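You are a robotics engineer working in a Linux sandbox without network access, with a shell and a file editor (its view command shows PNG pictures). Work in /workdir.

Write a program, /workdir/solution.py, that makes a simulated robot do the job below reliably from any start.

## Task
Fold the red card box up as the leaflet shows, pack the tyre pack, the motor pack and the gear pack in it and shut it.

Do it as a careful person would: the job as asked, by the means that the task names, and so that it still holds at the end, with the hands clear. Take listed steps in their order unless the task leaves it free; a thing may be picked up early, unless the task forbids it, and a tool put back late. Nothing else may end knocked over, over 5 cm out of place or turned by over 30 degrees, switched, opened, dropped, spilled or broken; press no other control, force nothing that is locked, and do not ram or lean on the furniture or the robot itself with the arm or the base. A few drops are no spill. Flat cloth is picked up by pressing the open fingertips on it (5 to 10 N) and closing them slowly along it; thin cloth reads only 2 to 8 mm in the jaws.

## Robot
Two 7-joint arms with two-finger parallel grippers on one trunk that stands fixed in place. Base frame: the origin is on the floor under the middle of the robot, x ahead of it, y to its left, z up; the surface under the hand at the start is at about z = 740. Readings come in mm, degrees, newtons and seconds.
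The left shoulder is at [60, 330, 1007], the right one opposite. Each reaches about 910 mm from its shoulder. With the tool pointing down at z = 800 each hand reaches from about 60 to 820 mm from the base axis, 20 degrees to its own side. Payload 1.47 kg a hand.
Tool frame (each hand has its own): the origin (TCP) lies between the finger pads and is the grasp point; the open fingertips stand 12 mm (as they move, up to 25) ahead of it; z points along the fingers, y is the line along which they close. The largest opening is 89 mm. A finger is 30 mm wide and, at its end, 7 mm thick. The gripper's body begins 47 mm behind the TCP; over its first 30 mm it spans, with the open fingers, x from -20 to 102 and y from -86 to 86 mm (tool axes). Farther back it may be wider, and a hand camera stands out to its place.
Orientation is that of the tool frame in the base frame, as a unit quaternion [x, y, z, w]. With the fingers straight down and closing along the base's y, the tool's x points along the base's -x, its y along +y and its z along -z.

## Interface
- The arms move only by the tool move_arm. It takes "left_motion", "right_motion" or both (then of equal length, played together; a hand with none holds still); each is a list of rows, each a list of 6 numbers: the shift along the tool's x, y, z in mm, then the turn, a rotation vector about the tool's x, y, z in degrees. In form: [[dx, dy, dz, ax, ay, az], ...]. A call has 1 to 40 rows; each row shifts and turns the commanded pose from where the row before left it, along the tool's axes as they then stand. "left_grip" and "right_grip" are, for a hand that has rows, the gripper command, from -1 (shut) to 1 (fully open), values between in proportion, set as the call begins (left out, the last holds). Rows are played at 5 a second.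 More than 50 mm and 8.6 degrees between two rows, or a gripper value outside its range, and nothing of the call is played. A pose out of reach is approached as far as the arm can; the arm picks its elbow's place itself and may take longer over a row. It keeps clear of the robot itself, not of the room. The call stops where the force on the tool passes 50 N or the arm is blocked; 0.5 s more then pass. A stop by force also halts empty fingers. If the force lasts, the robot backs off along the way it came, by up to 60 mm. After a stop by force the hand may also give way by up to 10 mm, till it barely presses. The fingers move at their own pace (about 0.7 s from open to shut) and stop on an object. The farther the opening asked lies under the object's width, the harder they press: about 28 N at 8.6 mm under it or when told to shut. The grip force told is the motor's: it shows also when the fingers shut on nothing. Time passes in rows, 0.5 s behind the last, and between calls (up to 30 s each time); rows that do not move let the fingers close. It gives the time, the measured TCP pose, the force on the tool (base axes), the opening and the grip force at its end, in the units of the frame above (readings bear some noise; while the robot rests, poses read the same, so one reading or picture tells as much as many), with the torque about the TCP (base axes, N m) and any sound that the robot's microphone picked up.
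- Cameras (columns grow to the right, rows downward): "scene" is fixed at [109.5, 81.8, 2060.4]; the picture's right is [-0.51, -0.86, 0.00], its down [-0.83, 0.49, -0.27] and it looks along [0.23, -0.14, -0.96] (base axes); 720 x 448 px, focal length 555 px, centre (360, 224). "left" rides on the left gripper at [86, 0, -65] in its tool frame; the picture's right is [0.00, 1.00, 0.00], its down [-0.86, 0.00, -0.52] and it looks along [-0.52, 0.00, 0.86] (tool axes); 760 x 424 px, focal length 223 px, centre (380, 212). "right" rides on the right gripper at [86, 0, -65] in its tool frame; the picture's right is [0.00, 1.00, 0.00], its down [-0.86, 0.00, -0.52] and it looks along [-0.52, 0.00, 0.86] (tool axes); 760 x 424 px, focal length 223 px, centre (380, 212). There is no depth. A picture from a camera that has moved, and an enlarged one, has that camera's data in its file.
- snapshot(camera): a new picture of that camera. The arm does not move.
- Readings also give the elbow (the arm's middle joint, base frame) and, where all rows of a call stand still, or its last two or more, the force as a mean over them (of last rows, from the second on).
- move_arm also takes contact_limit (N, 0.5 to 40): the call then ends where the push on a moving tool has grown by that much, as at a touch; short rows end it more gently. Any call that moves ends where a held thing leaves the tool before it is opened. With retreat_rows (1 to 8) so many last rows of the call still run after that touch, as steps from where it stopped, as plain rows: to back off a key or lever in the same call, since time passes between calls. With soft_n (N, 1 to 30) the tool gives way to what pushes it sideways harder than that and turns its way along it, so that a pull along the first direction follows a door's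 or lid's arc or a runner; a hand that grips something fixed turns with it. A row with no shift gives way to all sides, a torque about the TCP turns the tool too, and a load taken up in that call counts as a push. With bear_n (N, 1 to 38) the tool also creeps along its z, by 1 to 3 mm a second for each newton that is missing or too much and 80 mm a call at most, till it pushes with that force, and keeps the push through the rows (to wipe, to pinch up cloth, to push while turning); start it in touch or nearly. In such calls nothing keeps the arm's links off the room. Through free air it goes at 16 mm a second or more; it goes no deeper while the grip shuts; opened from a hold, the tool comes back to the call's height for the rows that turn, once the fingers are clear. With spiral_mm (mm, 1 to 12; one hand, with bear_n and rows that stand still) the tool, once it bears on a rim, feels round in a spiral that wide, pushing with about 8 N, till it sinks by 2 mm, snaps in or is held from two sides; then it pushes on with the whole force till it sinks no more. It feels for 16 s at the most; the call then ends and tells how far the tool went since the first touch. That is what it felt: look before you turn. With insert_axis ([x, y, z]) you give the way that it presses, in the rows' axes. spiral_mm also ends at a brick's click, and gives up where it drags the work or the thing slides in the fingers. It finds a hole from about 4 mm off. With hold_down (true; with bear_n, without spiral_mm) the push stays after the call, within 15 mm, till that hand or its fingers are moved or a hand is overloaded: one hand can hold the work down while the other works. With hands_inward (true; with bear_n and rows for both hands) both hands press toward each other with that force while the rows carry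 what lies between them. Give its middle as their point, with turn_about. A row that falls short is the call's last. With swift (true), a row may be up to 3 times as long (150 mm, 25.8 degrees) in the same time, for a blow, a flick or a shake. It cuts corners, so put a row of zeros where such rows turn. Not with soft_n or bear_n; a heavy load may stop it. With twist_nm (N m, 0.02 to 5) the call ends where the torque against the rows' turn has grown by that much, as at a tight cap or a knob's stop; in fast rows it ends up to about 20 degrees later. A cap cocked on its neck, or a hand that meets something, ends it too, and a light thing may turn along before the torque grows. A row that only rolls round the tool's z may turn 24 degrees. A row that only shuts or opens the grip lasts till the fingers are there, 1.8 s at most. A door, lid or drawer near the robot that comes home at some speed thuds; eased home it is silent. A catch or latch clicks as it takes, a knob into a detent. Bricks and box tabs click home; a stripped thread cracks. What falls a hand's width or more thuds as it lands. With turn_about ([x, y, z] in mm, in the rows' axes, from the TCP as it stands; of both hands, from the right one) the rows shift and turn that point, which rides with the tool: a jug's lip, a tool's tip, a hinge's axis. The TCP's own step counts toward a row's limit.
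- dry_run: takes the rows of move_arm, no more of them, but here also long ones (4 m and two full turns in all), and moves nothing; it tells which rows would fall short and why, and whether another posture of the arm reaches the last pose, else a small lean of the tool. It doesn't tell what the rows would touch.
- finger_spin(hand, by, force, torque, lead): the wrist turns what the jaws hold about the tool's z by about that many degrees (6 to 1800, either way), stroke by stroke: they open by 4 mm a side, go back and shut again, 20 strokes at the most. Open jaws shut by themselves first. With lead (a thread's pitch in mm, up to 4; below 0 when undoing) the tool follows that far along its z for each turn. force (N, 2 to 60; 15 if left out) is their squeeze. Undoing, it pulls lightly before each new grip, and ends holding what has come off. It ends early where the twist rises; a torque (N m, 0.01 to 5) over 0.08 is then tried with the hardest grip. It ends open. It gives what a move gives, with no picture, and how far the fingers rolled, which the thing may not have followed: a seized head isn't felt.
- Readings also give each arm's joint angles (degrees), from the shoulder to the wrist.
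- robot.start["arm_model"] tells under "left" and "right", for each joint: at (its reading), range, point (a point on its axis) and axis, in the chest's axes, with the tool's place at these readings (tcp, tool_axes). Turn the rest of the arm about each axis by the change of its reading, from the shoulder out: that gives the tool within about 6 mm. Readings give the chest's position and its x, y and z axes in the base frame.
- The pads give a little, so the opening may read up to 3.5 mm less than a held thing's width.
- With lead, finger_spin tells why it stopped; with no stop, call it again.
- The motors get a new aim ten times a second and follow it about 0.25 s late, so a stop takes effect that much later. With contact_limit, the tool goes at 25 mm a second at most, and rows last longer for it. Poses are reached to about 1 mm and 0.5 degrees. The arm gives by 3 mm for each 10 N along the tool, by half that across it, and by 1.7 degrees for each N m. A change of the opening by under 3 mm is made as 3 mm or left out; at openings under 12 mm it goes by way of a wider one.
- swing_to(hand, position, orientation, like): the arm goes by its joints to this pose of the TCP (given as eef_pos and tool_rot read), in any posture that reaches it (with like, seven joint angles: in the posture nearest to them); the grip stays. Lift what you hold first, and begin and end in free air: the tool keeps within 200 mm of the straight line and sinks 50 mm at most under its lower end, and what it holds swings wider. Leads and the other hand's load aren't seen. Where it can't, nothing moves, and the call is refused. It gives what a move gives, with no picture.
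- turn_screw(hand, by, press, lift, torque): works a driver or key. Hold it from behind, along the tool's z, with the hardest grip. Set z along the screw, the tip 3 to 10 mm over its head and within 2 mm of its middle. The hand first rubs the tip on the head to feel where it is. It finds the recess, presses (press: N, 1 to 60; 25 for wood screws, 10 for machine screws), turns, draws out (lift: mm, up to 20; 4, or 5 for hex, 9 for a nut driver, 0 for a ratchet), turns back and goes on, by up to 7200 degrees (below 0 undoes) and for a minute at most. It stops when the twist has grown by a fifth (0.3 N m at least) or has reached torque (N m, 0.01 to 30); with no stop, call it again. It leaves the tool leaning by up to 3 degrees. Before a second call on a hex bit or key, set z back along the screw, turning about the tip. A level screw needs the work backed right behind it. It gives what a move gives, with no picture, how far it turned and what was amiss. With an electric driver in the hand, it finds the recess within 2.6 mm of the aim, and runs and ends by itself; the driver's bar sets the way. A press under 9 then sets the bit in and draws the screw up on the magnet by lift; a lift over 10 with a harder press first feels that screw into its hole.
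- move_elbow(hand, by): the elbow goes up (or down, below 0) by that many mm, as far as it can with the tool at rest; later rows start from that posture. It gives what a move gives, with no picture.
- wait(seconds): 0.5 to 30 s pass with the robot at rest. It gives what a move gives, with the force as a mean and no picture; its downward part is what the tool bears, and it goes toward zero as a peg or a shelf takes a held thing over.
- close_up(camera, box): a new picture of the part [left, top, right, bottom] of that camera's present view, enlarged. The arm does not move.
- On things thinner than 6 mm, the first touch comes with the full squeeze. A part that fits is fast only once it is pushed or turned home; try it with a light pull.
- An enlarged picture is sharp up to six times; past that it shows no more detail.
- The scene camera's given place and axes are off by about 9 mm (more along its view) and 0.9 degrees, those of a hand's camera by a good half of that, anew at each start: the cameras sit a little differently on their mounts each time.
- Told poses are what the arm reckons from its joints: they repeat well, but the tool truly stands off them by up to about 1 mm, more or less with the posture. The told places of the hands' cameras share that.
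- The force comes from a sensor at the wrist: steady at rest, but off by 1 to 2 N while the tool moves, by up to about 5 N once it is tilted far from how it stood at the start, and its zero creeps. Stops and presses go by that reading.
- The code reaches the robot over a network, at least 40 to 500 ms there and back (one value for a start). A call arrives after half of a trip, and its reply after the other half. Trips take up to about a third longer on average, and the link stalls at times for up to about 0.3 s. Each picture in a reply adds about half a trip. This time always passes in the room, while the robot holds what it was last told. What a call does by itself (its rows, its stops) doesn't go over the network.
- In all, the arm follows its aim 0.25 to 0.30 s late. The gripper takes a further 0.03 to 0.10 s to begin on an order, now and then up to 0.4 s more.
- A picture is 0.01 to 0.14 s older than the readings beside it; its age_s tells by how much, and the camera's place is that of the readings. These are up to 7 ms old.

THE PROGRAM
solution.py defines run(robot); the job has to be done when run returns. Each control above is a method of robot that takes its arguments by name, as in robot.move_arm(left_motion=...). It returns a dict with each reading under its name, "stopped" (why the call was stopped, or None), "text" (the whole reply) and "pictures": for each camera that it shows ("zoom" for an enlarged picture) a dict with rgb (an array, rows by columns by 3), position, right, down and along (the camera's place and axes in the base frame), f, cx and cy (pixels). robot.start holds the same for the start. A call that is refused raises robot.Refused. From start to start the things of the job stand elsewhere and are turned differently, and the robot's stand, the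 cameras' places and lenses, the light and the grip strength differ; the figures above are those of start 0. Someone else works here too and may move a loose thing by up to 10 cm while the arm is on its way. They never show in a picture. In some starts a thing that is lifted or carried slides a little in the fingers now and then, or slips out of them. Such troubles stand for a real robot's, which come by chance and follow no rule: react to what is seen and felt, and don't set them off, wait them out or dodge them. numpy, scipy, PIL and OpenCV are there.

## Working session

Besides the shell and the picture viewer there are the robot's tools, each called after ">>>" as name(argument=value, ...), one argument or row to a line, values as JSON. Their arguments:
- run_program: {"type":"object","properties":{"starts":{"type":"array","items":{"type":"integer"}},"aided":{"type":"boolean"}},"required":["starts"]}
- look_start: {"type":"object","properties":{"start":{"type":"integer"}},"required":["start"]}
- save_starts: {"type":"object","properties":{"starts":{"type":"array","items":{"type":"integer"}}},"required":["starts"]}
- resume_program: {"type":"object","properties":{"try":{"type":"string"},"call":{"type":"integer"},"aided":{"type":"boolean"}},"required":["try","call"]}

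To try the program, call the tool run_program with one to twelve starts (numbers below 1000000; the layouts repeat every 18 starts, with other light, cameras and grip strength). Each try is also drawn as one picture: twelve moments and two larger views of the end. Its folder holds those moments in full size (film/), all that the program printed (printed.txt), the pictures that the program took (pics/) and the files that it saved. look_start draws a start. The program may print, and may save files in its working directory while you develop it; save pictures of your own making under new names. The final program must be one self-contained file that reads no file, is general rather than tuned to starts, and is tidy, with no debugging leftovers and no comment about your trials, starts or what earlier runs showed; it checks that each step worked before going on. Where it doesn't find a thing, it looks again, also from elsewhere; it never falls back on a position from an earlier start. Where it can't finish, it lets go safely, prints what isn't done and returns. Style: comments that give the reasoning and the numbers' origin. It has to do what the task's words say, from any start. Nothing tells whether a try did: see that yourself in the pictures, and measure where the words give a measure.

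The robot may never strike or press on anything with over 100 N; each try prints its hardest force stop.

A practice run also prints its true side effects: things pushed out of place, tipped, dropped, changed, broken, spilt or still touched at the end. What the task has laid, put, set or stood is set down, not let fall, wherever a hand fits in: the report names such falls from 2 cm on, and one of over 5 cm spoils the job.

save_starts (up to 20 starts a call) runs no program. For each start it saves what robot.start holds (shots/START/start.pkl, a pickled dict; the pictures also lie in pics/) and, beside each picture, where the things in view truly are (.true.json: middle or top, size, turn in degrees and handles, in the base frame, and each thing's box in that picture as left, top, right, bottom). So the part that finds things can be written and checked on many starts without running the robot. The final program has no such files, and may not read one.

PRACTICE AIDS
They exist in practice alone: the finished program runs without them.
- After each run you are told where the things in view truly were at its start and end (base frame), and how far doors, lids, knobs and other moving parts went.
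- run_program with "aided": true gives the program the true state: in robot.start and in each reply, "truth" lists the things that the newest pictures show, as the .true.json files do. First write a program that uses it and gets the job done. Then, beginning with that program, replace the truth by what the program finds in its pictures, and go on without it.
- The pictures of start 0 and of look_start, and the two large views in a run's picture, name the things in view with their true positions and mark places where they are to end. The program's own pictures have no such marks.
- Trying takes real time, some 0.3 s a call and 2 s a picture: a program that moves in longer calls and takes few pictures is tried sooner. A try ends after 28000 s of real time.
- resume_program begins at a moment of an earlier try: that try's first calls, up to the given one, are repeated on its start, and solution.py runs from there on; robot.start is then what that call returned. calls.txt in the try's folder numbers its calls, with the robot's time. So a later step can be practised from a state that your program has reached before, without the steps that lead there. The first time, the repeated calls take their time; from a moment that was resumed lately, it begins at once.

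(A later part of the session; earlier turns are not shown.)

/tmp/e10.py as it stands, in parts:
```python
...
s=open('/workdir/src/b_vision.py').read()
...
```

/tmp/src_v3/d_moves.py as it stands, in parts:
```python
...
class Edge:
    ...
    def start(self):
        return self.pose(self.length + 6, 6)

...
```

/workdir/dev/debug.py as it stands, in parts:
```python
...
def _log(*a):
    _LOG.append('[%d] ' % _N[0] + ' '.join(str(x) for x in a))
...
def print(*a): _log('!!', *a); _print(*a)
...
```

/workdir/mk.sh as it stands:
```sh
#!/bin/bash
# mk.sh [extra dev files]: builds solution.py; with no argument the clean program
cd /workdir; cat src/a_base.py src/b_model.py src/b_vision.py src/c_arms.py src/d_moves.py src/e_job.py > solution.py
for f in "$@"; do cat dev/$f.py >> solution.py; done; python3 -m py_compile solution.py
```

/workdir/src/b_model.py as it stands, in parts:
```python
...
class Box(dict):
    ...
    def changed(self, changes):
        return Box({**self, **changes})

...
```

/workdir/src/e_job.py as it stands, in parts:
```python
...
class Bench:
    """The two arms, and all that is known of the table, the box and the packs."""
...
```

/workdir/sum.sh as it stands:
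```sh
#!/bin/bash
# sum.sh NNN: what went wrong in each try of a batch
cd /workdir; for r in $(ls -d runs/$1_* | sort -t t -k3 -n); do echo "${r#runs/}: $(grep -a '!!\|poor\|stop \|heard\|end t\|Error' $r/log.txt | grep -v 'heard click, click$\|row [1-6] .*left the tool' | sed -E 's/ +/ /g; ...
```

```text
truly, at the start (base frame, mm): red card box middle [477.0, 2.0, 741.0], turned -108.0 degrees; tyre pack middle [437.0, -171.0, 751.0], turned -48.0 degrees; red card box inside top [478.0, 1.0, 743.0], turned -108.0 degrees; motor pack middle [554.0, 227.0, 752.0], turned 178.0 degrees; gear pack middle [640.0, 161.0, 750.0], turned 169.0 degrees; red card box left front ear middle [431.0, 130.0, 741.0], turned to -0.0 degrees (shut 90.0, open 0.0); red card box right side middle [443.0, -100.0, 741.0], turned to 0.0 degrees (shut 90.0, open 0.0); red card box right back ear middle [520.0, -125.0, 741.0], turned to 0.0 degrees (shut 90.0, open 0.0); scrap tray middle [570.0, 400.0, 751.0], turned -93.0 degrees; red card box left side middle [511.0, 103.0, 741.0], turned to 0.0 degrees (shut 90.0, open 0.0); red card box right front ear middle [363.0, -73.0, 741.0], turned to -0.0 degrees (shut 90.0, open 0.0); red card box back wall middle [555.0, -24.0, 741.0], turned to -0.0 degrees (shut 90.0, open 0.0); red card box front wall middle [399.0, 28.0, 741.0], turned to -0.0 degrees (shut 90.0, open 0.0); red card box right lid wing middle [599.0, -142.0, 741.0], turned to 0.0 degrees (shut 90.0, open 0.0); red card box wall top middle [376.0, 35.0, 741.0], turned to -0.0 degrees (shut 90.0, open 0.0); red card box left back ear middle [588.0, 77.0, 741.0], turned to 0.0 degrees (shut 90.0, open 0.0)
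truly, at the end (base frame, mm): red card box middle [435.0, 0.0, 741.0], turned -91.0 degrees; tyre pack middle [435.0, -40.0, 754.0], turned 178.0 degrees; red card box inside top [436.0, 0.0, 743.0], turned -91.0 degrees; motor pack middle [436.0, 9.0, 755.0], turned 178.0 degrees; gear pack middle [437.0, 49.0, 753.0], turned 179.0 degrees; scrap tray middle [570.0, 400.0, 751.0], turned -93.0 degrees; red card box left side middle [435.0, 87.0, 762.0], turned to 90.6 degrees (shut 90.0, open 0.0); red card box right side middle [434.0, -86.0, 762.0], turned to 90.0 degrees (shut 90.0, open 0.0); red card box left lid wing middle [440.0, 81.0, 768.0], turned to 95.1 degrees (shut 90.0, open 0.0); red card box right lid wing middle [438.0, -80.0, 768.0], turned to 94.7 degrees (shut 90.0, open 0.0); red card box right back ear middle [492.0, -63.0, 762.0], turned to 89.3 degrees (shut 90.0, open 0.0); red card box left back ear middle [494.0, 63.0, 762.0], turned to 89.3 degrees (shut 90.0, open 0.0)
truly, parts that move: red card box left front ear turns from 90 (shut) to 0 (open) degrees: -0 at the start, -30.8 to 144.6 on the way, 89.5 at the end; red card box right side turns from 90 (shut) to 0 (open) degrees: 0 at the start, 0 to 147.8 on the way, 90 at the end; red card box right back ear turns from 90 (shut) to 0 (open) degrees: 0 at the start, -33.7 to 145.2 on the way, 89.3 at the end; red card box left side turns from 90 (shut) to 0 (open) degrees: 0 at the start, 0 to 147.1 on the way, 90.6 at the end; red card box right front ear turns from 90 (shut) to 0 (open) degrees: -0 at the start, -33.8 to 145.2 on the way, 89.5 at the end; red card box back wall turns from 90 (shut) to 0 (open) degrees: -0 at the start, -0.6 to 90.6 on the way, 86.9 at the end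; red card box front wall turns from 90 (shut) to 0 (open) degrees: -0 at the start, -0 to 90.7 on the way, 89.3 at the end; red card box right lid wing turns from 90 (shut) to 0 (open) degrees: 0 at the start, 0 to 159.9 on the way, 94.7 at the end

start 30010: the program ran to its end; ended at 1109 s after 504 calls; force stops 0; side effects: none; picture: runs/061_start30010/film.png
truly, at the start (base frame, mm): red card box middle [382.0, 140.0, 741.0], turned -132.0 degrees; tyre pack middle [283.0, -54.0, 751.0], turned 31.0 degrees; red card box inside top [384.0, 139.0, 743.0], turned -132.0 degrees; motor pack middle [515.0, 347.0, 752.0], turned 86.0 degrees; gear pack middle [575.0, 270.0, 750.0], turned -158.0 degrees; red card box lid middle [502.0, 34.0, 741.0], turned to -0.0 degrees (shut 90.0, open 0.0); red card box lid flap middle [556.0, -14.0, 741.0], turned to 0.0 degrees (shut 90.0, open 0.0); red card box back wall middle [444.0, 85.0, 741.0], turned to -0.0 degrees (shut 90.0, open 0.0); red card box right lid wing middle [439.0, -40.0, 741.0], turned to 0.0 degrees (shut 90.0, open 0.0); red card box left lid wing middle [568.0, 105.0, 741.0], turned to 0.0 degrees (shut 90.0, open 0.0); leaflet middle [742.0, 77.0, 873.0], turned -84.0 degrees; red thumb nut middle [440.0, 587.0, 791.0], turned -90.0 degrees; red card box right back ear middle [373.0, 6.0, 741.0], turned to 0.0 degrees (shut 90.0, open 0.0); red card box left back ear middle [514.0, 166.0, 741.0], turned to 0.0 degrees (shut 90.0, open 0.0); scrap tray middle [420.0, 450.0, 751.0], turned -93.0 degrees; red card box right side middle [311.0, 60.0, 741.0], turned to 0.0 degrees (shut 90.0, open 0.0)
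truly, at the end (base frame, mm): red card box middle [362.0, -12.0, 741.0], turned -91.0 degrees; tyre pack middle [362.0, -54.0, 754.0], turned -1.0 degrees; red card box inside top [363.0, -12.0, 743.0], turned -91.0 degrees; motor pack middle [361.0, -10.0, 755.0], turned -3.0 degrees; gear pack middle [363.0, 38.0, 753.0], turned 179.0 degrees; scrap tray middle [420.0, 450.0, 751.0], turned -93.0 degrees; red card box right side middle [360.0, -98.0, 762.0], turned to 90.2 degrees (shut 90.0, open 0.0); red card box right lid wing middle [365.0, -92.0, 768.0], turned to 96.1 degrees (shut 90.0, open 0.0); red card box left side middle [363.0, 75.0, 762.0], turned to 89.9 degrees (shut 90.0, open 0.0); red card box left lid wing middle [368.0, 69.0, 768.0], turned to 95.8 degrees (shut 90.0, open 0.0); red card box right back ear middle [419.0, -76.0, 762.0], turned to 89.3 degrees (shut 90.0, open 0.0); red card box left back ear middle [421.0, 51.0, 762.0], turned to 89.3 degrees (shut 90.0, open 0.0); red card box lid middle [369.0, -12.0, 783.0], turned to 92.7 degrees (shut 90.0, open 0.0); red card box wall top middle [303.0, -10.0, 783.0], turned to 81.5 degrees (shut 90.0, open 0.0)
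truly, parts that move: red card box lid turns from 90 (shut) to 0 (open) degrees: -0 at the start, -0.2 to 92.7 on the way, 92.7 at the end; red card box lid flap turns from 90 (shut) to 0 (open) degrees: 0 at the start, 0 to 104.1 on the way, 86.1 at the end; red card box back wall turns from 90 (shut) to 0 (open) degrees: -0 at the start, -0.4 to 90.6 on the way, 86.9 at the end; red card box right lid wing turns from 90 (shut) to 0 (open) degrees: 0 at the start, 0 to 162.3 on the way, 96.1 at the end; red card box left lid wing turns from 90 (shut) to 0 (open) degrees: 0 at the start, 0 to 162.7 on the way, 95.8 at the end; red card box right back ear turns from 90 (shut) to 0 (open) degrees: 0 at the start, -43.3 to 144.6 on the way, 89.3 at the end; red card box left back ear turns from 90 (shut) to 0 (open) degrees: 0 at the start, -49.8 to 144.9 on the way, 89.3 at the end; red card box right side turns from 90 (shut) to 0 (open) degrees: 0 at the start, 0 to 150.1 on the way, 90.2 at the end

start 30012: the program ran to its end; ended at 1077 s after 524 calls; force stops 0; side effects: none; picture: runs/061_start30012/film.png
truly, at the start (base frame, mm): red card box middle [503.0, 40.0, 741.0], turned -88.0 degrees; tyre pack middle [568.0, -179.0, 751.0], turned -24.0 degrees; red card box inside top [504.0, 40.0, 743.0], turned -88.0 degrees; motor pack middle [513.0, 220.0, 752.0], turned 177.0 degrees; gear pack middle [343.0, 244.0, 750.0], turned 146.0 degrees; red card box right side middle [506.0, -67.0, 741.0], turned to 0.0 degrees (shut 90.0, open 0.0); red card box right back ear middle [588.0, -64.0, 741.0], turned to 0.0 degrees (shut 90.0, open 0.0); red card box right front ear middle [423.0, -69.0, 741.0], turned to -0.0 degrees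 (shut 90.0, open 0.0); red card box back wall middle [585.0, 43.0, 741.0], turned to -0.0 degrees (shut 90.0, open 0.0); red card box right lid wing middle [668.0, -51.0, 741.0], turned to 0.0 degrees (shut 90.0, open 0.0); red card box left front ear middle [415.0, 144.0, 741.0], turned to -0.0 degrees (shut 90.0, open 0.0); red card box front wall middle [421.0, 38.0, 741.0], turned to -0.0 degrees (shut 90.0, open 0.0); red card box wall top middle [397.0, 37.0, 741.0], turned to -0.0 degrees (shut 90.0, open 0.0); red card box left side middle [499.0, 147.0, 741.0], turned to 0.0 degrees (shut 90.0, open 0.0); red card box lid middle [662.0, 46.0, 741.0], turned to -0.0 degrees (shut 90.0, open 0.0); red card box inner wall middle [373.0, 36.0, 741.0], turned to 0.0 degrees (shut 90.0, open 0.0)
truly, at the end (base frame, mm): red card box middle [387.0, 3.0, 741.0], turned -90.0 degrees; tyre pack middle [387.0, -37.0, 754.0], turned -2.0 degrees; red card box inside top [388.0, 3.0, 743.0], turned -90.0 degrees; motor pack middle [388.0, 10.0, 755.0], turned 179.0 degrees; gear pack middle [389.0, 52.0, 753.0], turned 180.0 degrees; scrap tray middle [520.0, 450.0, 751.0], turned -93.0 degrees; red thumb nut middle [540.0, 587.0, 791.0], turned -90.0 degrees; red card box left side middle [387.0, 89.0, 762.0], turned to 91.0 degrees (shut 90.0, open 0.0); red card box left lid wing middle [391.0, 84.0, 768.0], turned to 95.3 degrees (shut 90.0, open 0.0); red card box right side middle [386.0, -83.0, 762.0], turned to 90.1 degrees (shut 90.0, open 0.0); red card box right lid wing middle [391.0, -78.0, 768.0], turned to 92.8 degrees (shut 90.0, open 0.0); drive gear middle [540.0, 628.0, 764.0], turned -84.0 degrees; red card box left back ear middle [445.0, 66.0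, 761.0], turned to 89.4 degrees (shut 90.0, open 0.0); gearbox cover middle [540.0, 655.0, 767.0], turned -90.0 degrees; red card box right back ear middle [445.0, -60.0, 762.0], turned to 89.3 degrees (shut 90.0, open 0.0); red card box wall top middle [328.0, 3.0, 783.0], turned to 81.4 degrees (shut 90.0, open 0.0)
truly, parts that move: red card box right side turns from 90 (shut) to 0 (open) degrees: 0 at the start, 0 to 146.7 on the way, 90.1 at the end; red card box right back ear turns from 90 (shut) to 0 (open) degrees: 0 at the start, -28.7 to 145.4 on the way, 89.3 at the end; red card box right front ear turns from 90 (shut) to 0 (open) degrees: -0 at the start, -28.8 to 145.1 on the way, 89.5 at the end; red card box back wall turns from 90 (shut) to 0 (open) degrees: -0 at the start, -0.5 to 90.6 on the way, 86.9 at the end; red card box right lid wing turns from 90 (shut) to 0 (open) degrees: 0 at the start, 0 to 156.9 on the way, 92.8 at the end; red card box left front ear turns from 90 (shut) to 0 (open) degrees: -0 at the start, -36.2 to 144.9 on the way, 89.5 at the end; red card box front wall turns from 90 (shut) to 0 (open) degrees: -0 at the start, -0 to 90.7 on the way, 89.4 at the end; red card box wall top turns from 90 (shut) to 0 (open) degrees: -0 at the start, -0 to 98.3 on the way, 81.4 at the end
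packing the tyre pack: it slipped, or the hand was stopped on its way

start 30014: the program ran to its end; ended at 1042 s after 512 calls; force stops 0; side effects: none; picture: runs/061_start30014/film.png
truly, at the start (base frame, mm): red card box middle [546.0, -6.0, 741.0], turned -85.0 degrees; tyre pack middle [505.0, -242.0, 751.0], turned -58.0 degrees; red card box inside top [547.0, -6.0, 743.0], turned -85.0 degrees; motor pack middle [643.0, 191.0, 752.0], turned 15.0 degrees; gear pack middle [459.0, 254.0, 750.0], turned -8.0 degrees; scrap tray middle [570.0, 400.0, 751.0], turned -93.0 degrees; red thumb nut middle [590.0, 537.0, 791.0], turned -90.0 degrees; red card box left side middle [536.0, 101.0, 741.0], turned to 0.0 degrees (shut 90.0, open 0.0); red card box left back ear middle [617.0, 108.0, 741.0], turned to 0.0 degrees (shut 90.0, open 0.0); red card box right front ear middle [472.0, -120.0, 741.0], turned to -0.0 degrees (shut 90.0, open 0.0); red card box left front ear middle [452.0, 93.0, 741.0], turned to -0.0 degrees (shut 90.0, open 0.0); drive gear middle [590.0, 578.0, 764.0], turned -84.0 degrees; gearbox cover middle [590.0, 605.0, 767.0], turned -90.0 degrees; red card box left lid wing middle [698.0, 105.0, 741.0], turned to 0.0 degrees (shut 90.0, open 0.0); red card box right side middle [555.0, -113.0, 741.0], turned to 0.0 degrees (shut 90.0, open 0.0); red card box inner wall middle [417.0, -17.0, 741.0], turned to 0.0 degrees (shut 90.0, open 0.0)
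truly, at the end (base frame, mm): red card box middle [435.0, 2.0, 741.0], turned -90.0 degrees; tyre pack middle [437.0, -41.0, 754.0], turned -179.0 degrees; red card box inside top [436.0, 2.0, 743.0], turned -90.0 degrees; motor pack middle [436.0, 4.0, 755.0], turned 1.0 degrees; gear pack middle [434.0, 50.0, 753.0], turned 1.0 degrees; scrap tray middle [570.0, 400.0, 751.0], turned -93.0 degrees; red thumb nut middle [590.0, 537.0, 791.0], turned -90.0 degrees; red card box left side middle [434.0, 89.0, 762.0], turned to 89.0 degrees (shut 90.0, open 0.0); red card box left lid wing middle [439.0, 83.0, 768.0], turned to 93.8 degrees (shut 90.0, open 0.0); red card box right side middle [435.0, -84.0, 762.0], turned to 90.4 degrees (shut 90.0, open 0.0); red card box right lid wing middle [440.0, -79.0, 768.0], turned to 95.5 degrees (shut 90.0, open 0.0); gearbox cover middle [590.0, 605.0, 767.0], turned -90.0 degrees; red card box left back ear middle [493.0, 66.0, 762.0], turned to 89.2 degrees (shut 90.0, open 0.0); red card box right back ear middle [494.0, -61.0, 762.0], turned to 89.3 degrees (shut 90.0, open 0.0)
truly, parts that move: red card box left side turns from 90 (shut) to 0 (open) degrees: 0 at the start, 0 to 146.5 on the way, 89 at the end; red card box left back ear turns from 90 (shut) to 0 (open) degrees: 0 at the start, -28 to 144.6 on the way, 89.2 at the end; red card box right front ear turns from 90 (shut) to 0 (open) degrees: -0 at the start, -27.9 to 143.8 on the way, 89.5 at the end; red card box left front ear turns from 90 (shut) to 0 (open) degrees: -0 at the start, -28.1 to 145.3 on the way, 89.5 at the end; red card box left lid wing turns from 90 (shut) to 0 (open) degrees: 0 at the start, 0 to 158.7 on the way, 93.8 at the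 end; red card box right side turns from 90 (shut) to 0 (open) degrees: 0 at the start, 0 to 146.4 on the way, 90.4 at the end; red card box inner wall turns from 90 (shut) to 0 (open) degrees: 0 at the start, 0 to 109.4 on the way, 97.3 at the end; red card box wall top turns from 90 (shut) to 0 (open) degrees: -0 at the start, -0 to 98.7 on the way, 81.7 at the end

start 30015: the program ran to its end; ended at 1172 s after 514 calls; force stops 0; side effects: none; picture: runs/061_start30015/film.png
truly, at the start (base frame, mm): red card box middle [398.0, -93.0, 741.0], turned -64.0 degrees; tyre pack middle [282.0, -302.0, 751.0], turned -93.0 degrees; red card box inside top [399.0, -92.0, 743.0], turned -64.0 degrees; motor pack middle [270.0, 148.0, 752.0], turned 17.0 degrees; gear pack middle [612.0, 160.0, 750.0], turned 124.0 degrees; red card box right side middle [446.0, -189.0, 741.0], turned to 0.0 degrees (shut 90.0, open 0.0); red card box right front ear middle [370.0, -226.0, 741.0], turned to -0.0 degrees (shut 90.0, open 0.0); red card box left lid wing middle [499.0, 66.0, 741.0], turned to 0.0 degrees (shut 90.0, open 0.0); red card box right back ear middle [519.0, -152.0, 741.0], turned to 0.0 degrees (shut 90.0, open 0.0); red card box front wall middle [324.0, -129.0, 741.0], turned to -0.0 degrees (shut 90.0, open 0.0); red card box wall top middle [303.0, -140.0, 741.0], turned to -0.0 degrees (shut 90.0, open 0.0); leaflet middle [762.0, -20.0, 873.0], turned -92.0 degrees; red card box lid flap middle [605.0, 11.0, 741.0], turned to 0.0 degrees (shut 90.0, open 0.0); red card box inner wall middle [282.0, -151.0, 741.0], turned to 0.0 degrees (shut 90.0, open 0.0); red card box back wall middle [472.0, -56.0, 741.0], turned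 to -0.0 degrees (shut 90.0, open 0.0); scrap tray middle [420.0, 350.0, 751.0], turned -93.0 degrees
truly, at the end (base frame, mm): red card box middle [376.0, 1.0, 741.0], turned -90.0 degrees; tyre pack middle [378.0, -41.0, 754.0], turned 179.0 degrees; red card box inside top [378.0, 1.0, 743.0], turned -90.0 degrees; motor pack middle [378.0, 6.0, 755.0], turned 0.0 degrees; gear pack middle [377.0, 48.0, 753.0], turned -180.0 degrees; red thumb nut middle [440.0, 487.0, 791.0], turned -90.0 degrees; scrap tray middle [420.0, 350.0, 751.0], turned -93.0 degrees; drive gear middle [440.0, 528.0, 764.0], turned -84.0 degrees; gearbox cover middle [440.0, 555.0, 767.0], turned -90.0 degrees; red card box left side middle [376.0, 87.0, 762.0], turned to 89.0 degrees (shut 90.0, open 0.0); red card box right side middle [376.0, -86.0, 762.0], turned to 90.3 degrees (shut 90.0, open 0.0); red card box left lid wing middle [380.0, 81.0, 768.0], turned to 94.9 degrees (shut 90.0, open 0.0); red card box right lid wing middle [381.0, -80.0, 768.0], turned to 96.0 degrees (shut 90.0, open 0.0); leaflet middle [648.0, 555.0, 873.0], turned -90.0 degrees; red card box left back ear middle [434.0, 64.0, 762.0], turned to 89.2 degrees (shut 90.0, open 0.0); red card box right back ear middle [435.0, -62.0, 762.0], turned to 89.3 degrees (shut 90.0, open 0.0)
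truly, parts that move: red card box right side turns from 90 (shut) to 0 (open) degrees: 0 at the start, 0 to 146.5 on the way, 90.3 at the end; red card box right front ear turns from 90 (shut) to 0 (open) degrees: -0 at the start, -28 to 144.6 on the way, 89.5 at the end; red card box left lid wing turns from 90 (shut) to 0 (open) degrees: 0 at the start, 0 to 160.4 on the way, 94.9 at the end; red card box right back ear turns from 90 (shut) to 0 (open) degrees: 0 at the start, -27.9 to 145.1 on the way, 89.3 at the end; red card box front wall turns from 90 (shut) to 0 (open) degrees: -0 at the start, -0 to 90.7 on the way, 89.3 at the end; red card box wall top turns from 90 (shut) to 0 (open) degrees: -0 at the start, -0 to 98.4 on the way, 81.2 at the end; red card box lid flap turns from 90 (shut) to 0 (open) degrees: 0 at the start, 0 to 101.3 on the way, 86.4 at the end; red card box inner wall turns from 90 (shut) to 0 (open) degrees: 0 at the start, 0 to 108.7 on the way, 97.7 at the end

start 30017: the program ran to its end; ended at 1001 s after 497 calls; force stops 0; side effects: none; picture: runs/061_start30017/film.png
truly, at the start (base frame, mm): red card box middle [460.0, 82.0, 741.0], turned -90.0 degrees; tyre pack middle [387.0, -100.0, 751.0], turned 141.0 degrees; red card box inside top [462.0, 82.0, 743.0], turned -90.0 degrees; motor pack middle [476.0, 269.0, 752.0], turned -117.0 degrees; gear pack middle [412.0, 325.0, 750.0], turned 105.0 degrees; red card box right front ear middle [376.0, -24.0, 741.0], turned to -0.0 degrees (shut 90.0, open 0.0); red card box right side middle [460.0, -25.0, 741.0], turned to 0.0 degrees (shut 90.0, open 0.0); red card box left front ear middle [377.0, 190.0, 741.0], turned to -0.0 degrees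 (shut 90.0, open 0.0); red card box left side middle [461.0, 189.0, 741.0], turned to 0.0 degrees (shut 90.0, open 0.0); red card box front wall middle [378.0, 83.0, 741.0], turned to -0.0 degrees (shut 90.0, open 0.0); red card box wall top middle [354.0, 83.0, 741.0], turned to -0.0 degrees (shut 90.0, open 0.0); red card box inner wall middle [331.0, 83.0, 741.0], turned to 0.0 degrees (shut 90.0, open 0.0); red card box right back ear middle [541.0, -25.0, 741.0], turned to 0.0 degrees (shut 90.0, open 0.0); red card box left back ear middle [542.0, 189.0, 741.0], turned to 0.0 degrees (shut 90.0, open 0.0); red card box back wall middle [543.0, 82.0, 741.0], turned to -0.0 degrees (shut 90.0, open 0.0); scrap tray middle [520.0, 450.0, 751.0], turned -93.0 degrees
truly, at the end (base frame, mm): red card box middle [387.0, 1.0, 741.0], turned -90.0 degrees; tyre pack middle [388.0, -41.0, 754.0], turned 180.0 degrees; red card box inside top [389.0, 1.0, 743.0], turned -90.0 degrees; motor pack middle [388.0, 6.0, 755.0], turned 180.0 degrees; gear pack middle [388.0, 52.0, 753.0], turned 179.0 degrees; scrap tray middle [520.0, 450.0, 751.0], turned -93.0 degrees; red card box left side middle [387.0, 87.0, 762.0], turned to 90.5 degrees (shut 90.0, open 0.0); red card box right side middle [387.0, -86.0, 762.0], turned to 90.1 degrees (shut 90.0, open 0.0); red card box left lid wing middle [392.0, 81.0, 768.0], turned to 95.8 degrees (shut 90.0, open 0.0); red card box right lid wing middle [391.0, -80.0, 768.0], turned to 95.8 degrees (shut 90.0, open 0.0); red card box left back ear middle [446.0, 63.0, 762.0], turned to 89.3 degrees (shut 90.0, open 0.0); red card box right back ear middle [445.0, -63.0, 762.0], turned to 89.3 degrees (shut 90.0, open 0.0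); red card box wall top middle [328.0, 1.0, 783.0], turned to 81.2 degrees (shut 90.0, open 0.0)
truly, parts that move: red card box right front ear turns from 90 (shut) to 0 (open) degrees: -0 at the start, -35.8 to 144.7 on the way, 89.5 at the end; red card box right side turns from 90 (shut) to 0 (open) degrees: 0 at the start, 0 to 148.2 on the way, 90.1 at the end; red card box left front ear turns from 90 (shut) to 0 (open) degrees: -0 at the start, -43.4 to 144.8 on the way, 89.5 at the end; red card box left side turns from 90 (shut) to 0 (open) degrees: 0 at the start, 0 to 150 on the way, 90.5 at the end; red card box front wall turns from 90 (shut) to 0 (open) degrees: -0 at the start, -0 to 90.7 on the way, 89.4 at the end; red card box wall top turns from 90 (shut) to 0 (open) degrees: -0 at the start, -0 to 98.5 on the way, 81.2 at the end; red card box inner wall turns from 90 (shut) to 0 (open) degrees: 0 at the start, 0 to 109.3 on the way, 98.6 at the end; red card box right back ear turns from 90 (shut) to 0 (open) degrees: 0 at the start, -35.8 to 145.7 on the way, 89.3 at the end

start 30020: the program ran to its end; ended at 1079 s after 529 calls; force stops 0; side effects: none; picture: runs/061_start30020/film.png
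truly, at the start (base frame, mm): red card box middle [496.0, 78.0, 741.0], turned 162.0 degrees; tyre pack middle [427.0, -243.0, 751.0], turned -99.0 degrees; red card box inside top [495.0, 77.0, 743.0], turned 162.0 degrees; motor pack middle [312.0, 118.0, 752.0], turned 168.0 degrees; gear pack middle [399.0, 260.0, 750.0], turned 99.0 degrees; red card box right lid wing middle [354.0, -46.0, 741.0], turned to 0.0 degrees (shut 90.0, open 0.0); red card box lid middle [447.0, -73.0, 741.0], turned to -0.0 degrees (shut 90.0, open 0.0); red card box lid flap middle [424.0, -142.0, 741.0], turned to 0.0 degrees (shut 90.0, open 0.0); red card box right front ear middle [420.0, 191.0, 741.0], turned to -0.0 degrees (shut 90.0, open 0.0); red card box right back ear middle [369.0, 34.0, 741.0], turned to 0.0 degrees (shut 90.0, open 0.0); red card box back wall middle [470.0, 0.0, 741.0], turned to -0.0 degrees (shut 90.0, open 0.0); red card box right side middle [394.0, 111.0, 741.0], turned to 0.0 degrees (shut 90.0, open 0.0); red card box wall top middle [528.0, 179.0, 741.0], turned to -0.0 degrees (shut 90.0, open 0.0); red card box front wall middle [521.0, 156.0, 741.0], turned to -0.0 degrees (shut 90.0, open 0.0); red card box inner wall middle [536.0, 201.0, 741.0], turned to 0.0 degrees (shut 90.0, open 0.0); red card box left lid wing middle [538.0, -106.0, 741.0], turned to 0.0 degrees (shut 90.0, open 0.0)
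truly, at the end (base frame, mm): red card box middle [372.0, 1.0, 741.0], turned -90.0 degrees; tyre pack middle [374.0, -45.0, 754.0], turned -179.0 degrees; red card box inside top [374.0, 1.0, 743.0], turned -90.0 degrees; motor pack middle [374.0, 4.0, 755.0], turned -179.0 degrees; gear pack middle [373.0, 47.0, 753.0], turned 1.0 degrees; scrap tray middle [470.0, 400.0, 751.0], turned -93.0 degrees; red thumb nut middle [490.0, 537.0, 791.0], turned -90.0 degrees; drive gear middle [490.0, 578.0, 764.0], turned -84.0 degrees; gearbox cover middle [490.0, 605.0, 767.0], turned -90.0 degrees; red card box left side middle [372.0, 88.0, 762.0], turned to 89.0 degrees (shut 90.0, open 0.0); red card box left lid wing middle [377.0, 81.0, 768.0], turned to 95.7 degrees (shut 90.0, open 0.0); red card box right side middle [372.0, -86.0, 762.0], turned to 90.4 degrees (shut 90.0, open 0.0); red card box right lid wing middle [377.0, -80.0, 768.0], turned to 96.0 degrees (shut 90.0, open 0.0); red card box left back ear middle [431.0, 64.0, 762.0], turned to 89.2 degrees (shut 90.0, open 0.0); red card box right back ear middle [431.0, -62.0, 762.0], turned to 89.3 degrees (shut 90.0, open 0.0)
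truly, parts that move: red card box right lid wing turns from 90 (shut) to 0 (open) degrees: 0 at the start, 0 to 161.9 on the way, 96 at the end; red card box lid turns from 90 (shut) to 0 (open) degrees: -0 at the start, -0.1 to 92.8 on the way, 92.8 at the end; red card box lid flap turns from 90 (shut) to 0 (open) degrees: 0 at the start, 0 to 100 on the way, 86.2 at the end; red card box right front ear turns from 90 (shut) to 0 (open) degrees: -0 at the start, -41.9 to 145.1 on the way, 89.5 at the end; red card box right back ear turns from 90 (shut) to 0 (open) degrees: 0 at the start, -41.8 to 144.5 on the way, 89.3 at the end; red card box back wall turns from 90 (shut) to 0 (open) degrees: -0 at the start, -0.4 to 90.6 on the way, 86.9 at the end; red card box right side turns from 90 (shut) to 0 (open) degrees: 0 at the start, 0 to 149.7 on the way, 90.4 at the end; red card box wall top turns from 90 (shut) to 0 (open) degrees: -0 at the start, -0 to 98.3 on the way, 81.8 at the end

start 30022: the program ran to its end; ended at 1002 s after 483 calls; force stops 0; side effects: none; picture: runs/061_start30022/film.png
truly, at the start (base frame, mm): red card box middle [375.0, 10.0, 741.0], turned -71.0 degrees; tyre pack middle [380.0, -249.0, 751.0], turned 63.0 degrees; red card box inside top [377.0, 10.0, 743.0], turned -71.0 degrees; motor pack middle [496.0, 251.0, 752.0], turned 92.0 degrees; gear pack middle [331.0, 227.0, 750.0], turned 88.0 degrees; scrap tray middle [420.0, 350.0, 751.0], turned -93.0 degrees; red card box right side middle [409.0, -92.0, 741.0], turned to 0.0 degrees (shut 90.0, open 0.0); red card box right back ear middle [486.0, -65.0, 741.0], turned to 0.0 degrees (shut 90.0, open 0.0); red card box left lid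 wing middle [497.0, 154.0, 741.0], turned to 0.0 degrees (shut 90.0, open 0.0); red card box right front ear middle [330.0, -119.0, 741.0], turned to -0.0 degrees (shut 90.0, open 0.0); red card box left back ear middle [418.0, 137.0, 741.0], turned to 0.0 degrees (shut 90.0, open 0.0); red thumb nut middle [440.0, 487.0, 791.0], turned -90.0 degrees; red card box right lid wing middle [559.0, -30.0, 741.0], turned to 0.0 degrees (shut 90.0, open 0.0); red card box back wall middle [453.0, 36.0, 741.0], turned to -0.0 degrees (shut 90.0, open 0.0); red card box front wall middle [297.0, -17.0, 741.0], turned to -0.0 degrees (shut 90.0, open 0.0); red card box left side middle [340.0, 111.0, 741.0], turned to 0.0 degrees (shut 90.0, open 0.0)
truly, at the end (base frame, mm): red card box middle [361.0, 2.0, 741.0], turned -90.0 degrees; tyre pack middle [362.0, -43.0, 754.0], turned 0.0 degrees; red card box inside top [362.0, 2.0, 743.0], turned -90.0 degrees; motor pack middle [361.0, 11.0, 755.0], turned 178.0 degrees; gear pack middle [361.0, 45.0, 753.0], turned -1.0 degrees; scrap tray middle [420.0, 350.0, 751.0], turned -93.0 degrees; red card box left side middle [361.0, 88.0, 762.0], turned to 90.4 degrees (shut 90.0, open 0.0); red card box left lid wing middle [365.0, 82.0, 768.0], turned to 95.9 degrees (shut 90.0, open 0.0); red card box right side middle [360.0, -85.0, 762.0], turned to 89.9 degrees (shut 90.0, open 0.0); red card box right lid wing middle [365.0, -79.0, 768.0], turned to 94.4 degrees (shut 90.0, open 0.0); leaflet middle [649.0, 555.0, 873.0], turned -90.0 degrees; red card box left back ear middle [419.0, 65.0, 762.0], turned to 89.3 degrees (shut 90.0, open 0.0); red card box right back ear middle [419.0, -62.0, 762.0], turned to 89.3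 degrees (shut 90.0, open 0.0); red card box lid middle [368.0, 2.0, 783.0], turned to 92.7 degrees (shut 90.0, open 0.0); red card box wall top middle [302.0, 2.0, 783.0], turned to 81.6 degrees (shut 90.0, open 0.0)
truly, parts that move: red card box right side turns from 90 (shut) to 0 (open) degrees: 0 at the start, 0 to 146.7 on the way, 89.9 at the end; red card box right back ear turns from 90 (shut) to 0 (open) degrees: 0 at the start, -29.1 to 145 on the way, 89.3 at the end; red card box left lid wing turns from 90 (shut) to 0 (open) degrees: 0 at the start, 0 to 162 on the way, 95.9 at the end; red card box right front ear turns from 90 (shut) to 0 (open) degrees: -0 at the start, -29.1 to 145.1 on the way, 89.5 at the end; red card box left back ear turns from 90 (shut) to 0 (open) degrees: 0 at the start, -52.5 to 144.5 on the way, 89.3 at the end; red card box right lid wing turns from 90 (shut) to 0 (open) degrees: 0 at the start, 0 to 159.5 on the way, 94.4 at the end; red card box back wall turns from 90 (shut) to 0 (open) degrees: -0 at the start, -0.5 to 90.6 on the way, 86.9 at the end; red card box front wall turns from 90 (shut) to 0 (open) degrees: -0 at the start, -0 to 90.7 on the way, 89.3 at the end

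start 30023: the program ran to its end; ended at 1020 s after 529 calls; force stops 0; side effects: none; picture: runs/061_start30023/film.png
truly, at the start (base frame, mm): red card box middle [405.0, -90.0, 741.0], turned -115.0 degrees; tyre pack middle [376.0, -281.0, 751.0], turned -95.0 degrees; red card box inside top [407.0, -90.0, 743.0], turned -115.0 degrees; motor pack middle [420.0, 146.0, 752.0], turned -23.0 degrees; gear pack middle [509.0, 209.0, 750.0], turned 57.0 degrees; red card box left front ear middle [374.0, 43.0, 741.0], turned to -0.0 degrees (shut 90.0, open 0.0); red card box left side middle [450.0, 8.0, 741.0], turned to 0.0 degrees (shut 90.0, open 0.0); red card box left back ear middle [524.0, -27.0, 741.0], turned to 0.0 degrees (shut 90.0, open 0.0); red card box right back ear middle [434.0, -221.0, 741.0], turned to 0.0 degrees (shut 90.0, open 0.0); red card box right side middle [360.0, -187.0, 741.0], turned to 0.0 degrees (shut 90.0, open 0.0); red card box front wall middle [330.0, -55.0, 741.0], turned to -0.0 degrees (shut 90.0, open 0.0); red card box wall top middle [309.0, -45.0, 741.0], turned to -0.0 degrees (shut 90.0, open 0.0); red card box inner wall middle [287.0, -35.0, 741.0], turned to 0.0 degrees (shut 90.0, open 0.0); red card box right lid wing middle [511.0, -246.0, 741.0], turned to 0.0 degrees (shut 90.0, open 0.0); red card box left lid wing middle [593.0, -69.0, 741.0], turned to 0.0 degrees (shut 90.0, open 0.0); red card box right front ear middle [284.0, -151.0, 741.0], turned to -0.0 degrees (shut 90.0, open 0.0)
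truly, at the end (base frame, mm): red card box middle [375.0, 2.0, 741.0], turned -91.0 degrees; tyre pack middle [377.0, -40.0, 754.0], turned 179.0 degrees; red card box inside top [377.0, 2.0, 743.0], turned -91.0 degrees; motor pack middle [377.0, 6.0, 755.0], turned -1.0 degrees; gear pack middle [376.0, 48.0, 753.0], turned -1.0 degrees; scrap tray middle [420.0, 350.0, 751.0], turned -93.0 degrees; red card box left side middle [376.0, 89.0, 762.0], turned to 89.0 degrees (shut 90.0, open 0.0); red card box left lid wing middle [381.0, 82.0, 768.0], turned to 96.6 degrees (shut 90.0, open 0.0); red card box right side middle [375.0, -85.0, 762.0], turned to 90.3 degrees (shut 90.0, open 0.0); red card box right lid wing middle [379.0, -79.0, 768.0], turned to 93.5 degrees (shut 90.0, open 0.0); leaflet middle [648.0, 555.0, 873.0], turned -90.0 degrees; red card box left back ear middle [434.0, 65.0, 762.0], turned to 89.2 degrees (shut 90.0, open 0.0); red card box right back ear middle [433.0, -62.0, 762.0], turned to 89.3 degrees (shut 90.0, open 0.0); red card box wall top middle [317.0, 2.0, 783.0], turned to 81.3 degrees (shut 90.0, open 0.0)
truly, parts that move: red card box left front ear turns from 90 (shut) to 0 (open) degrees: -0 at the start, -37.3 to 144.6 on the way, 89.5 at the end; red card box left side turns from 90 (shut) to 0 (open) degrees: 0 at the start, 0 to 148.6 on the way, 89 at the end; red card box left back ear turns from 90 (shut) to 0 (open) degrees: 0 at the start, -37.3 to 145.3 on the way, 89.2 at the end; red card box right back ear turns from 90 (shut) to 0 (open) degrees: 0 at the start, -32.7 to 144.9 on the way, 89.3 at the end; red card box right side turns from 90 (shut) to 0 (open) degrees: 0 at the start, 0 to 147.5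 on the way, 90.3 at the end; red card box front wall turns from 90 (shut) to 0 (open) degrees: -0 at the start, -0 to 90.7 on the way, 89.3 at the end; red card box wall top turns from 90 (shut) to 0 (open) degrees: -0 at the start, -0 to 98.5 on the way, 81.3 at the end; red card box inner wall turns from 90 (shut) to 0 (open) degrees: 0 at the start, 0 to 107.7 on the way, 97.6 at the end
setting the motor pack aside: the fingers missed it
setting the motor pack aside: it is not where it was
packing the motor pack: it slipped, or the hand was stopped on its way
```

```bash
cd /workdir; ./sum.sh 061 170; for s in 30010 30022 30012 30023; do echo == $s; grep -a "took\|put \|!!" runs/061_start$s/log.txt | grep -v "==" | cut -c1-170; done
```

```text
061_start11792: [496] end t=1141 FINAL back=87 fron=89 lid=93 inne=98 flap=86|
061_start16521: [494] end t=1099 FINAL back=87 lid=93 inne=98 fron=89 flap=86|
061_start30007: [378] poor fit 0.55 367 9 268 err [0.3 0.6 0.2]|[463] poor fit 0.54 391 0 270 err [-0.8 1.4 -0.1]|[497] end t=1009 FINAL lid=93 back=87 flap=87 fron=89 inne=98|
061_start30009: [511] end t=1206 FINAL back=87 fron=89 inne=98 lid=93 flap=86|
061_start30010: [218] poor fit 0.62 366 -16 270 err [-0.9 0.1 -0.2]|[385] poor fit 0.52 319 -5 269 err [ 0.4 -0.2 -0.1]|[470] poor fit 0.61 367 -11 270 err [-1.6 0.7 -0.5]|[504] end t=1109 FINAL lid=93 flap=86 back=87 inne=98 fron=89|
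061_start30012: [412] !! packing the tyre pack: it slipped, or the hand was stopped on its way|[524] end t=1077 FINAL back=87 fron=89 lid=93 inne=98 flap=86|
061_start30014: [512] end t=1042 FINAL inne=97 fron=89 back=87 lid=93 flap=86|
061_start30015: [514] end t=1172 FINAL fron=89 flap=86 inne=98 back=87 lid=93|
061_start30017: [497] end t=1001 FINAL fron=89 inne=99 back=87 lid=93 flap=86|
061_start30020: [529] end t=1079 FINAL lid=93 flap=86 back=87 fron=89 inne=97|
061_start30022: [483] end t=1002 FINAL back=87 fron=89 lid=93 flap=86 inne=97|
061_start30023: [21] !! setting the motor pack aside: the fingers missed it|[25] !! setting the motor pack aside: it is not where it was|[437] !! packing the motor pack: it slipped, or the hand was stopped on its way|[529] end t=1020 FINAL fron=89 inne=98 back=87 lid=93 flap=87|
== 30010
[21]   took tyre right (90, 0) gap 55.3 [282.4 -54.   32.4] err [-0.6 -0.   0.4]
[28]   put tyre [228. 288.   0.] true ([228.0, 288.0, 751.0], 0.0, 0)
[404]   took tyre right (270, 0) gap 55.3 [227.4 288.3 180.7] err [ 0.4  0.3 -0.3]
[415]   put tyre [369.7 -53.6 359.7] true ([370.0, -54.0, 754.0], 0.0, 0)
[427]   took motor left (270, 0) gap 51.1 [511.1 347.5  91. ] err [-3.9  0.5  3. ]
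[438]   put motor [370.1  -6.3 359.8] true ([369.0, -10.0, 755.0], -2.0, 0)
[450]   took gear left (90, 0) gap 47.9 [574.7 269.   25.1] err [ 0.7 -1.   0.1]
[461]   put gear [370.5  36.  359.9] true ([370.0, 38.0, 753.0], 180.0, 0)
== 30022
[383]   took tyre right (270, 0) gap 55.2 [ 376.7 -248.9   63.5] err [-3.3  1.1  0.5]
[394]   put tyre [369.9 -41.6 360. ] true ([370.0, -44.0, 754.0], 0.0, 0)
[406]   took motor left (270, 0) gap 50.9 [493.3 249.4  95.9] err [-2.7 -0.6  1.9]
[417]   put motor [370.    6.1 360.1] true ([370.0, 10.0, 755.0], 179.0, 0)
[429]   took gear left (270, 0) gap 48.0 [328.3 226.4  89.8] err [-3.7  0.4  0.8]
[440]   put gear [370.1  46.7 360.3] true ([370.0, 43.0, 753.0], 0.0, 0)
== 30012
[21]   took tyre right (90, 0) gap 56.2 [ 568.7 -180.6  158. ] err [ 0.7 -1.6  2. ]
[28]   put tyre [ 572. -208.    0.] true ([573.0, -207.0, 751.0], -2.0, 0)
[408]   took tyre right (90, 0) gap 55.4 [ 572.8 -208.3  179.7] err [-0.2 -1.3  0.7]
[412] !! packing the tyre pack: it slipped, or the hand was stopped on its way
[424]   took tyre right (270, 0) gap 55.8 [ 526.4 -207.4    1.9] err [-0.6 -1.4  0.9]
[435]   put tyre [393.9 -39.9 359.5] true ([394.0, -39.0, 754.0], -1.0, 0)
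[447]   took motor left (90, 0) gap 49.9 [512.3 220.4 177.8] err [-0.7  0.4 -0.2]
[458]   put motor [395.1   8.1 359.5] true ([395.0, 8.0, 755.0], 179.0, 0)
[470]   took gear left (90, 0) gap 48.0 [342.4 243.7 145.2] err [-0.6 -0.3  0.2]
[481]   put gear [395.6  49.2 359.8] true ([396.0, 50.0, 753.0], 180.0, 0)
== 30023
[21] !! setting the motor pack aside: the fingers missed it
[25] !! setting the motor pack aside: it is not where it was
[31]   took motor left (90, 15) gap 50.8 [488.6 116.6 158.5] err [0.6 1.6 1.5]
[38]   put motor [420. 208.   0.] true ([420.0, 206.0, 752.0], -2.0, 0)
[407]   took tyre right (270, 0) gap 55.2 [ 376.4 -281.    84.4] err [-0.6 -1.   0.4]
[418]   put tyre [381.7 -42.4 359.7] true ([382.0, -41.0, 754.0], 180.0, 0)
[430]   took motor left (270, 0) gap 49.9 [419.5 207.5  -1.2] err [ 0.5  1.5 -0.2]
[437] !! packing the motor pack: it slipped, or the hand was stopped on its way
[449]   took motor left (270, 0) gap 49.9 [382.1 153.  181.4] err [0.1 1.  0.4]
[460]   put motor [381.6   6.1 359.9] true ([381.0, 5.0, 755.0], 0.0, 0)
[472]   took gear left (270, 0) gap 48.4 [508.  208.8  60.3] err [0.  0.8 1.3]
[483]   put gear [381.4  47.7 359.9] true ([381.0, 47.0, 753.0], -1.0, 0)
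```

```bash
cd /workdir; cat > dev/sab4.py <<'E'
# packs are set aside behind the box; in every other start the carry cuts the lid's corner
import inspect as _ins, textwrap as _tw
_run4 = run; _MODE = [0]
_sa = Bench.set_aside
def _sa2(s, name, zone):
    keep = s.last_spot
    if name == 'tyre' and 'front' not in s.box: s.last_spot = keep.changed({'y': 1000})
    try: _sa(s, name, zone)
    finally: s.last_spot = keep
Bench.set_aside = _sa2
_c4 = Bench.carry
def _c5(s, hold, pack, route, floor=0):
    if len(route) == 4:
        _log('!! route from behind', _MODE[0])
        if _MODE[0] == 1: route = route[1:]; _MODE[0] = 2
    return _c4(s, hold, pack, route, floor)
Bench.carry = _c5
def run(robot):
    _MODE[0] = int(robot.start['pictures']['left']['rgb'].sum()) % 2
    _run4(robot)
E
./mk.sh debug sab4; python3 -c "print([ (s,s%18) for s in (16521,30021,30039,30057,30010,30028)])"
```

```text
[(16521, 15), (30021, 15), (30039, 15), (30057, 15), (30010, 4), (30028, 4)]
```

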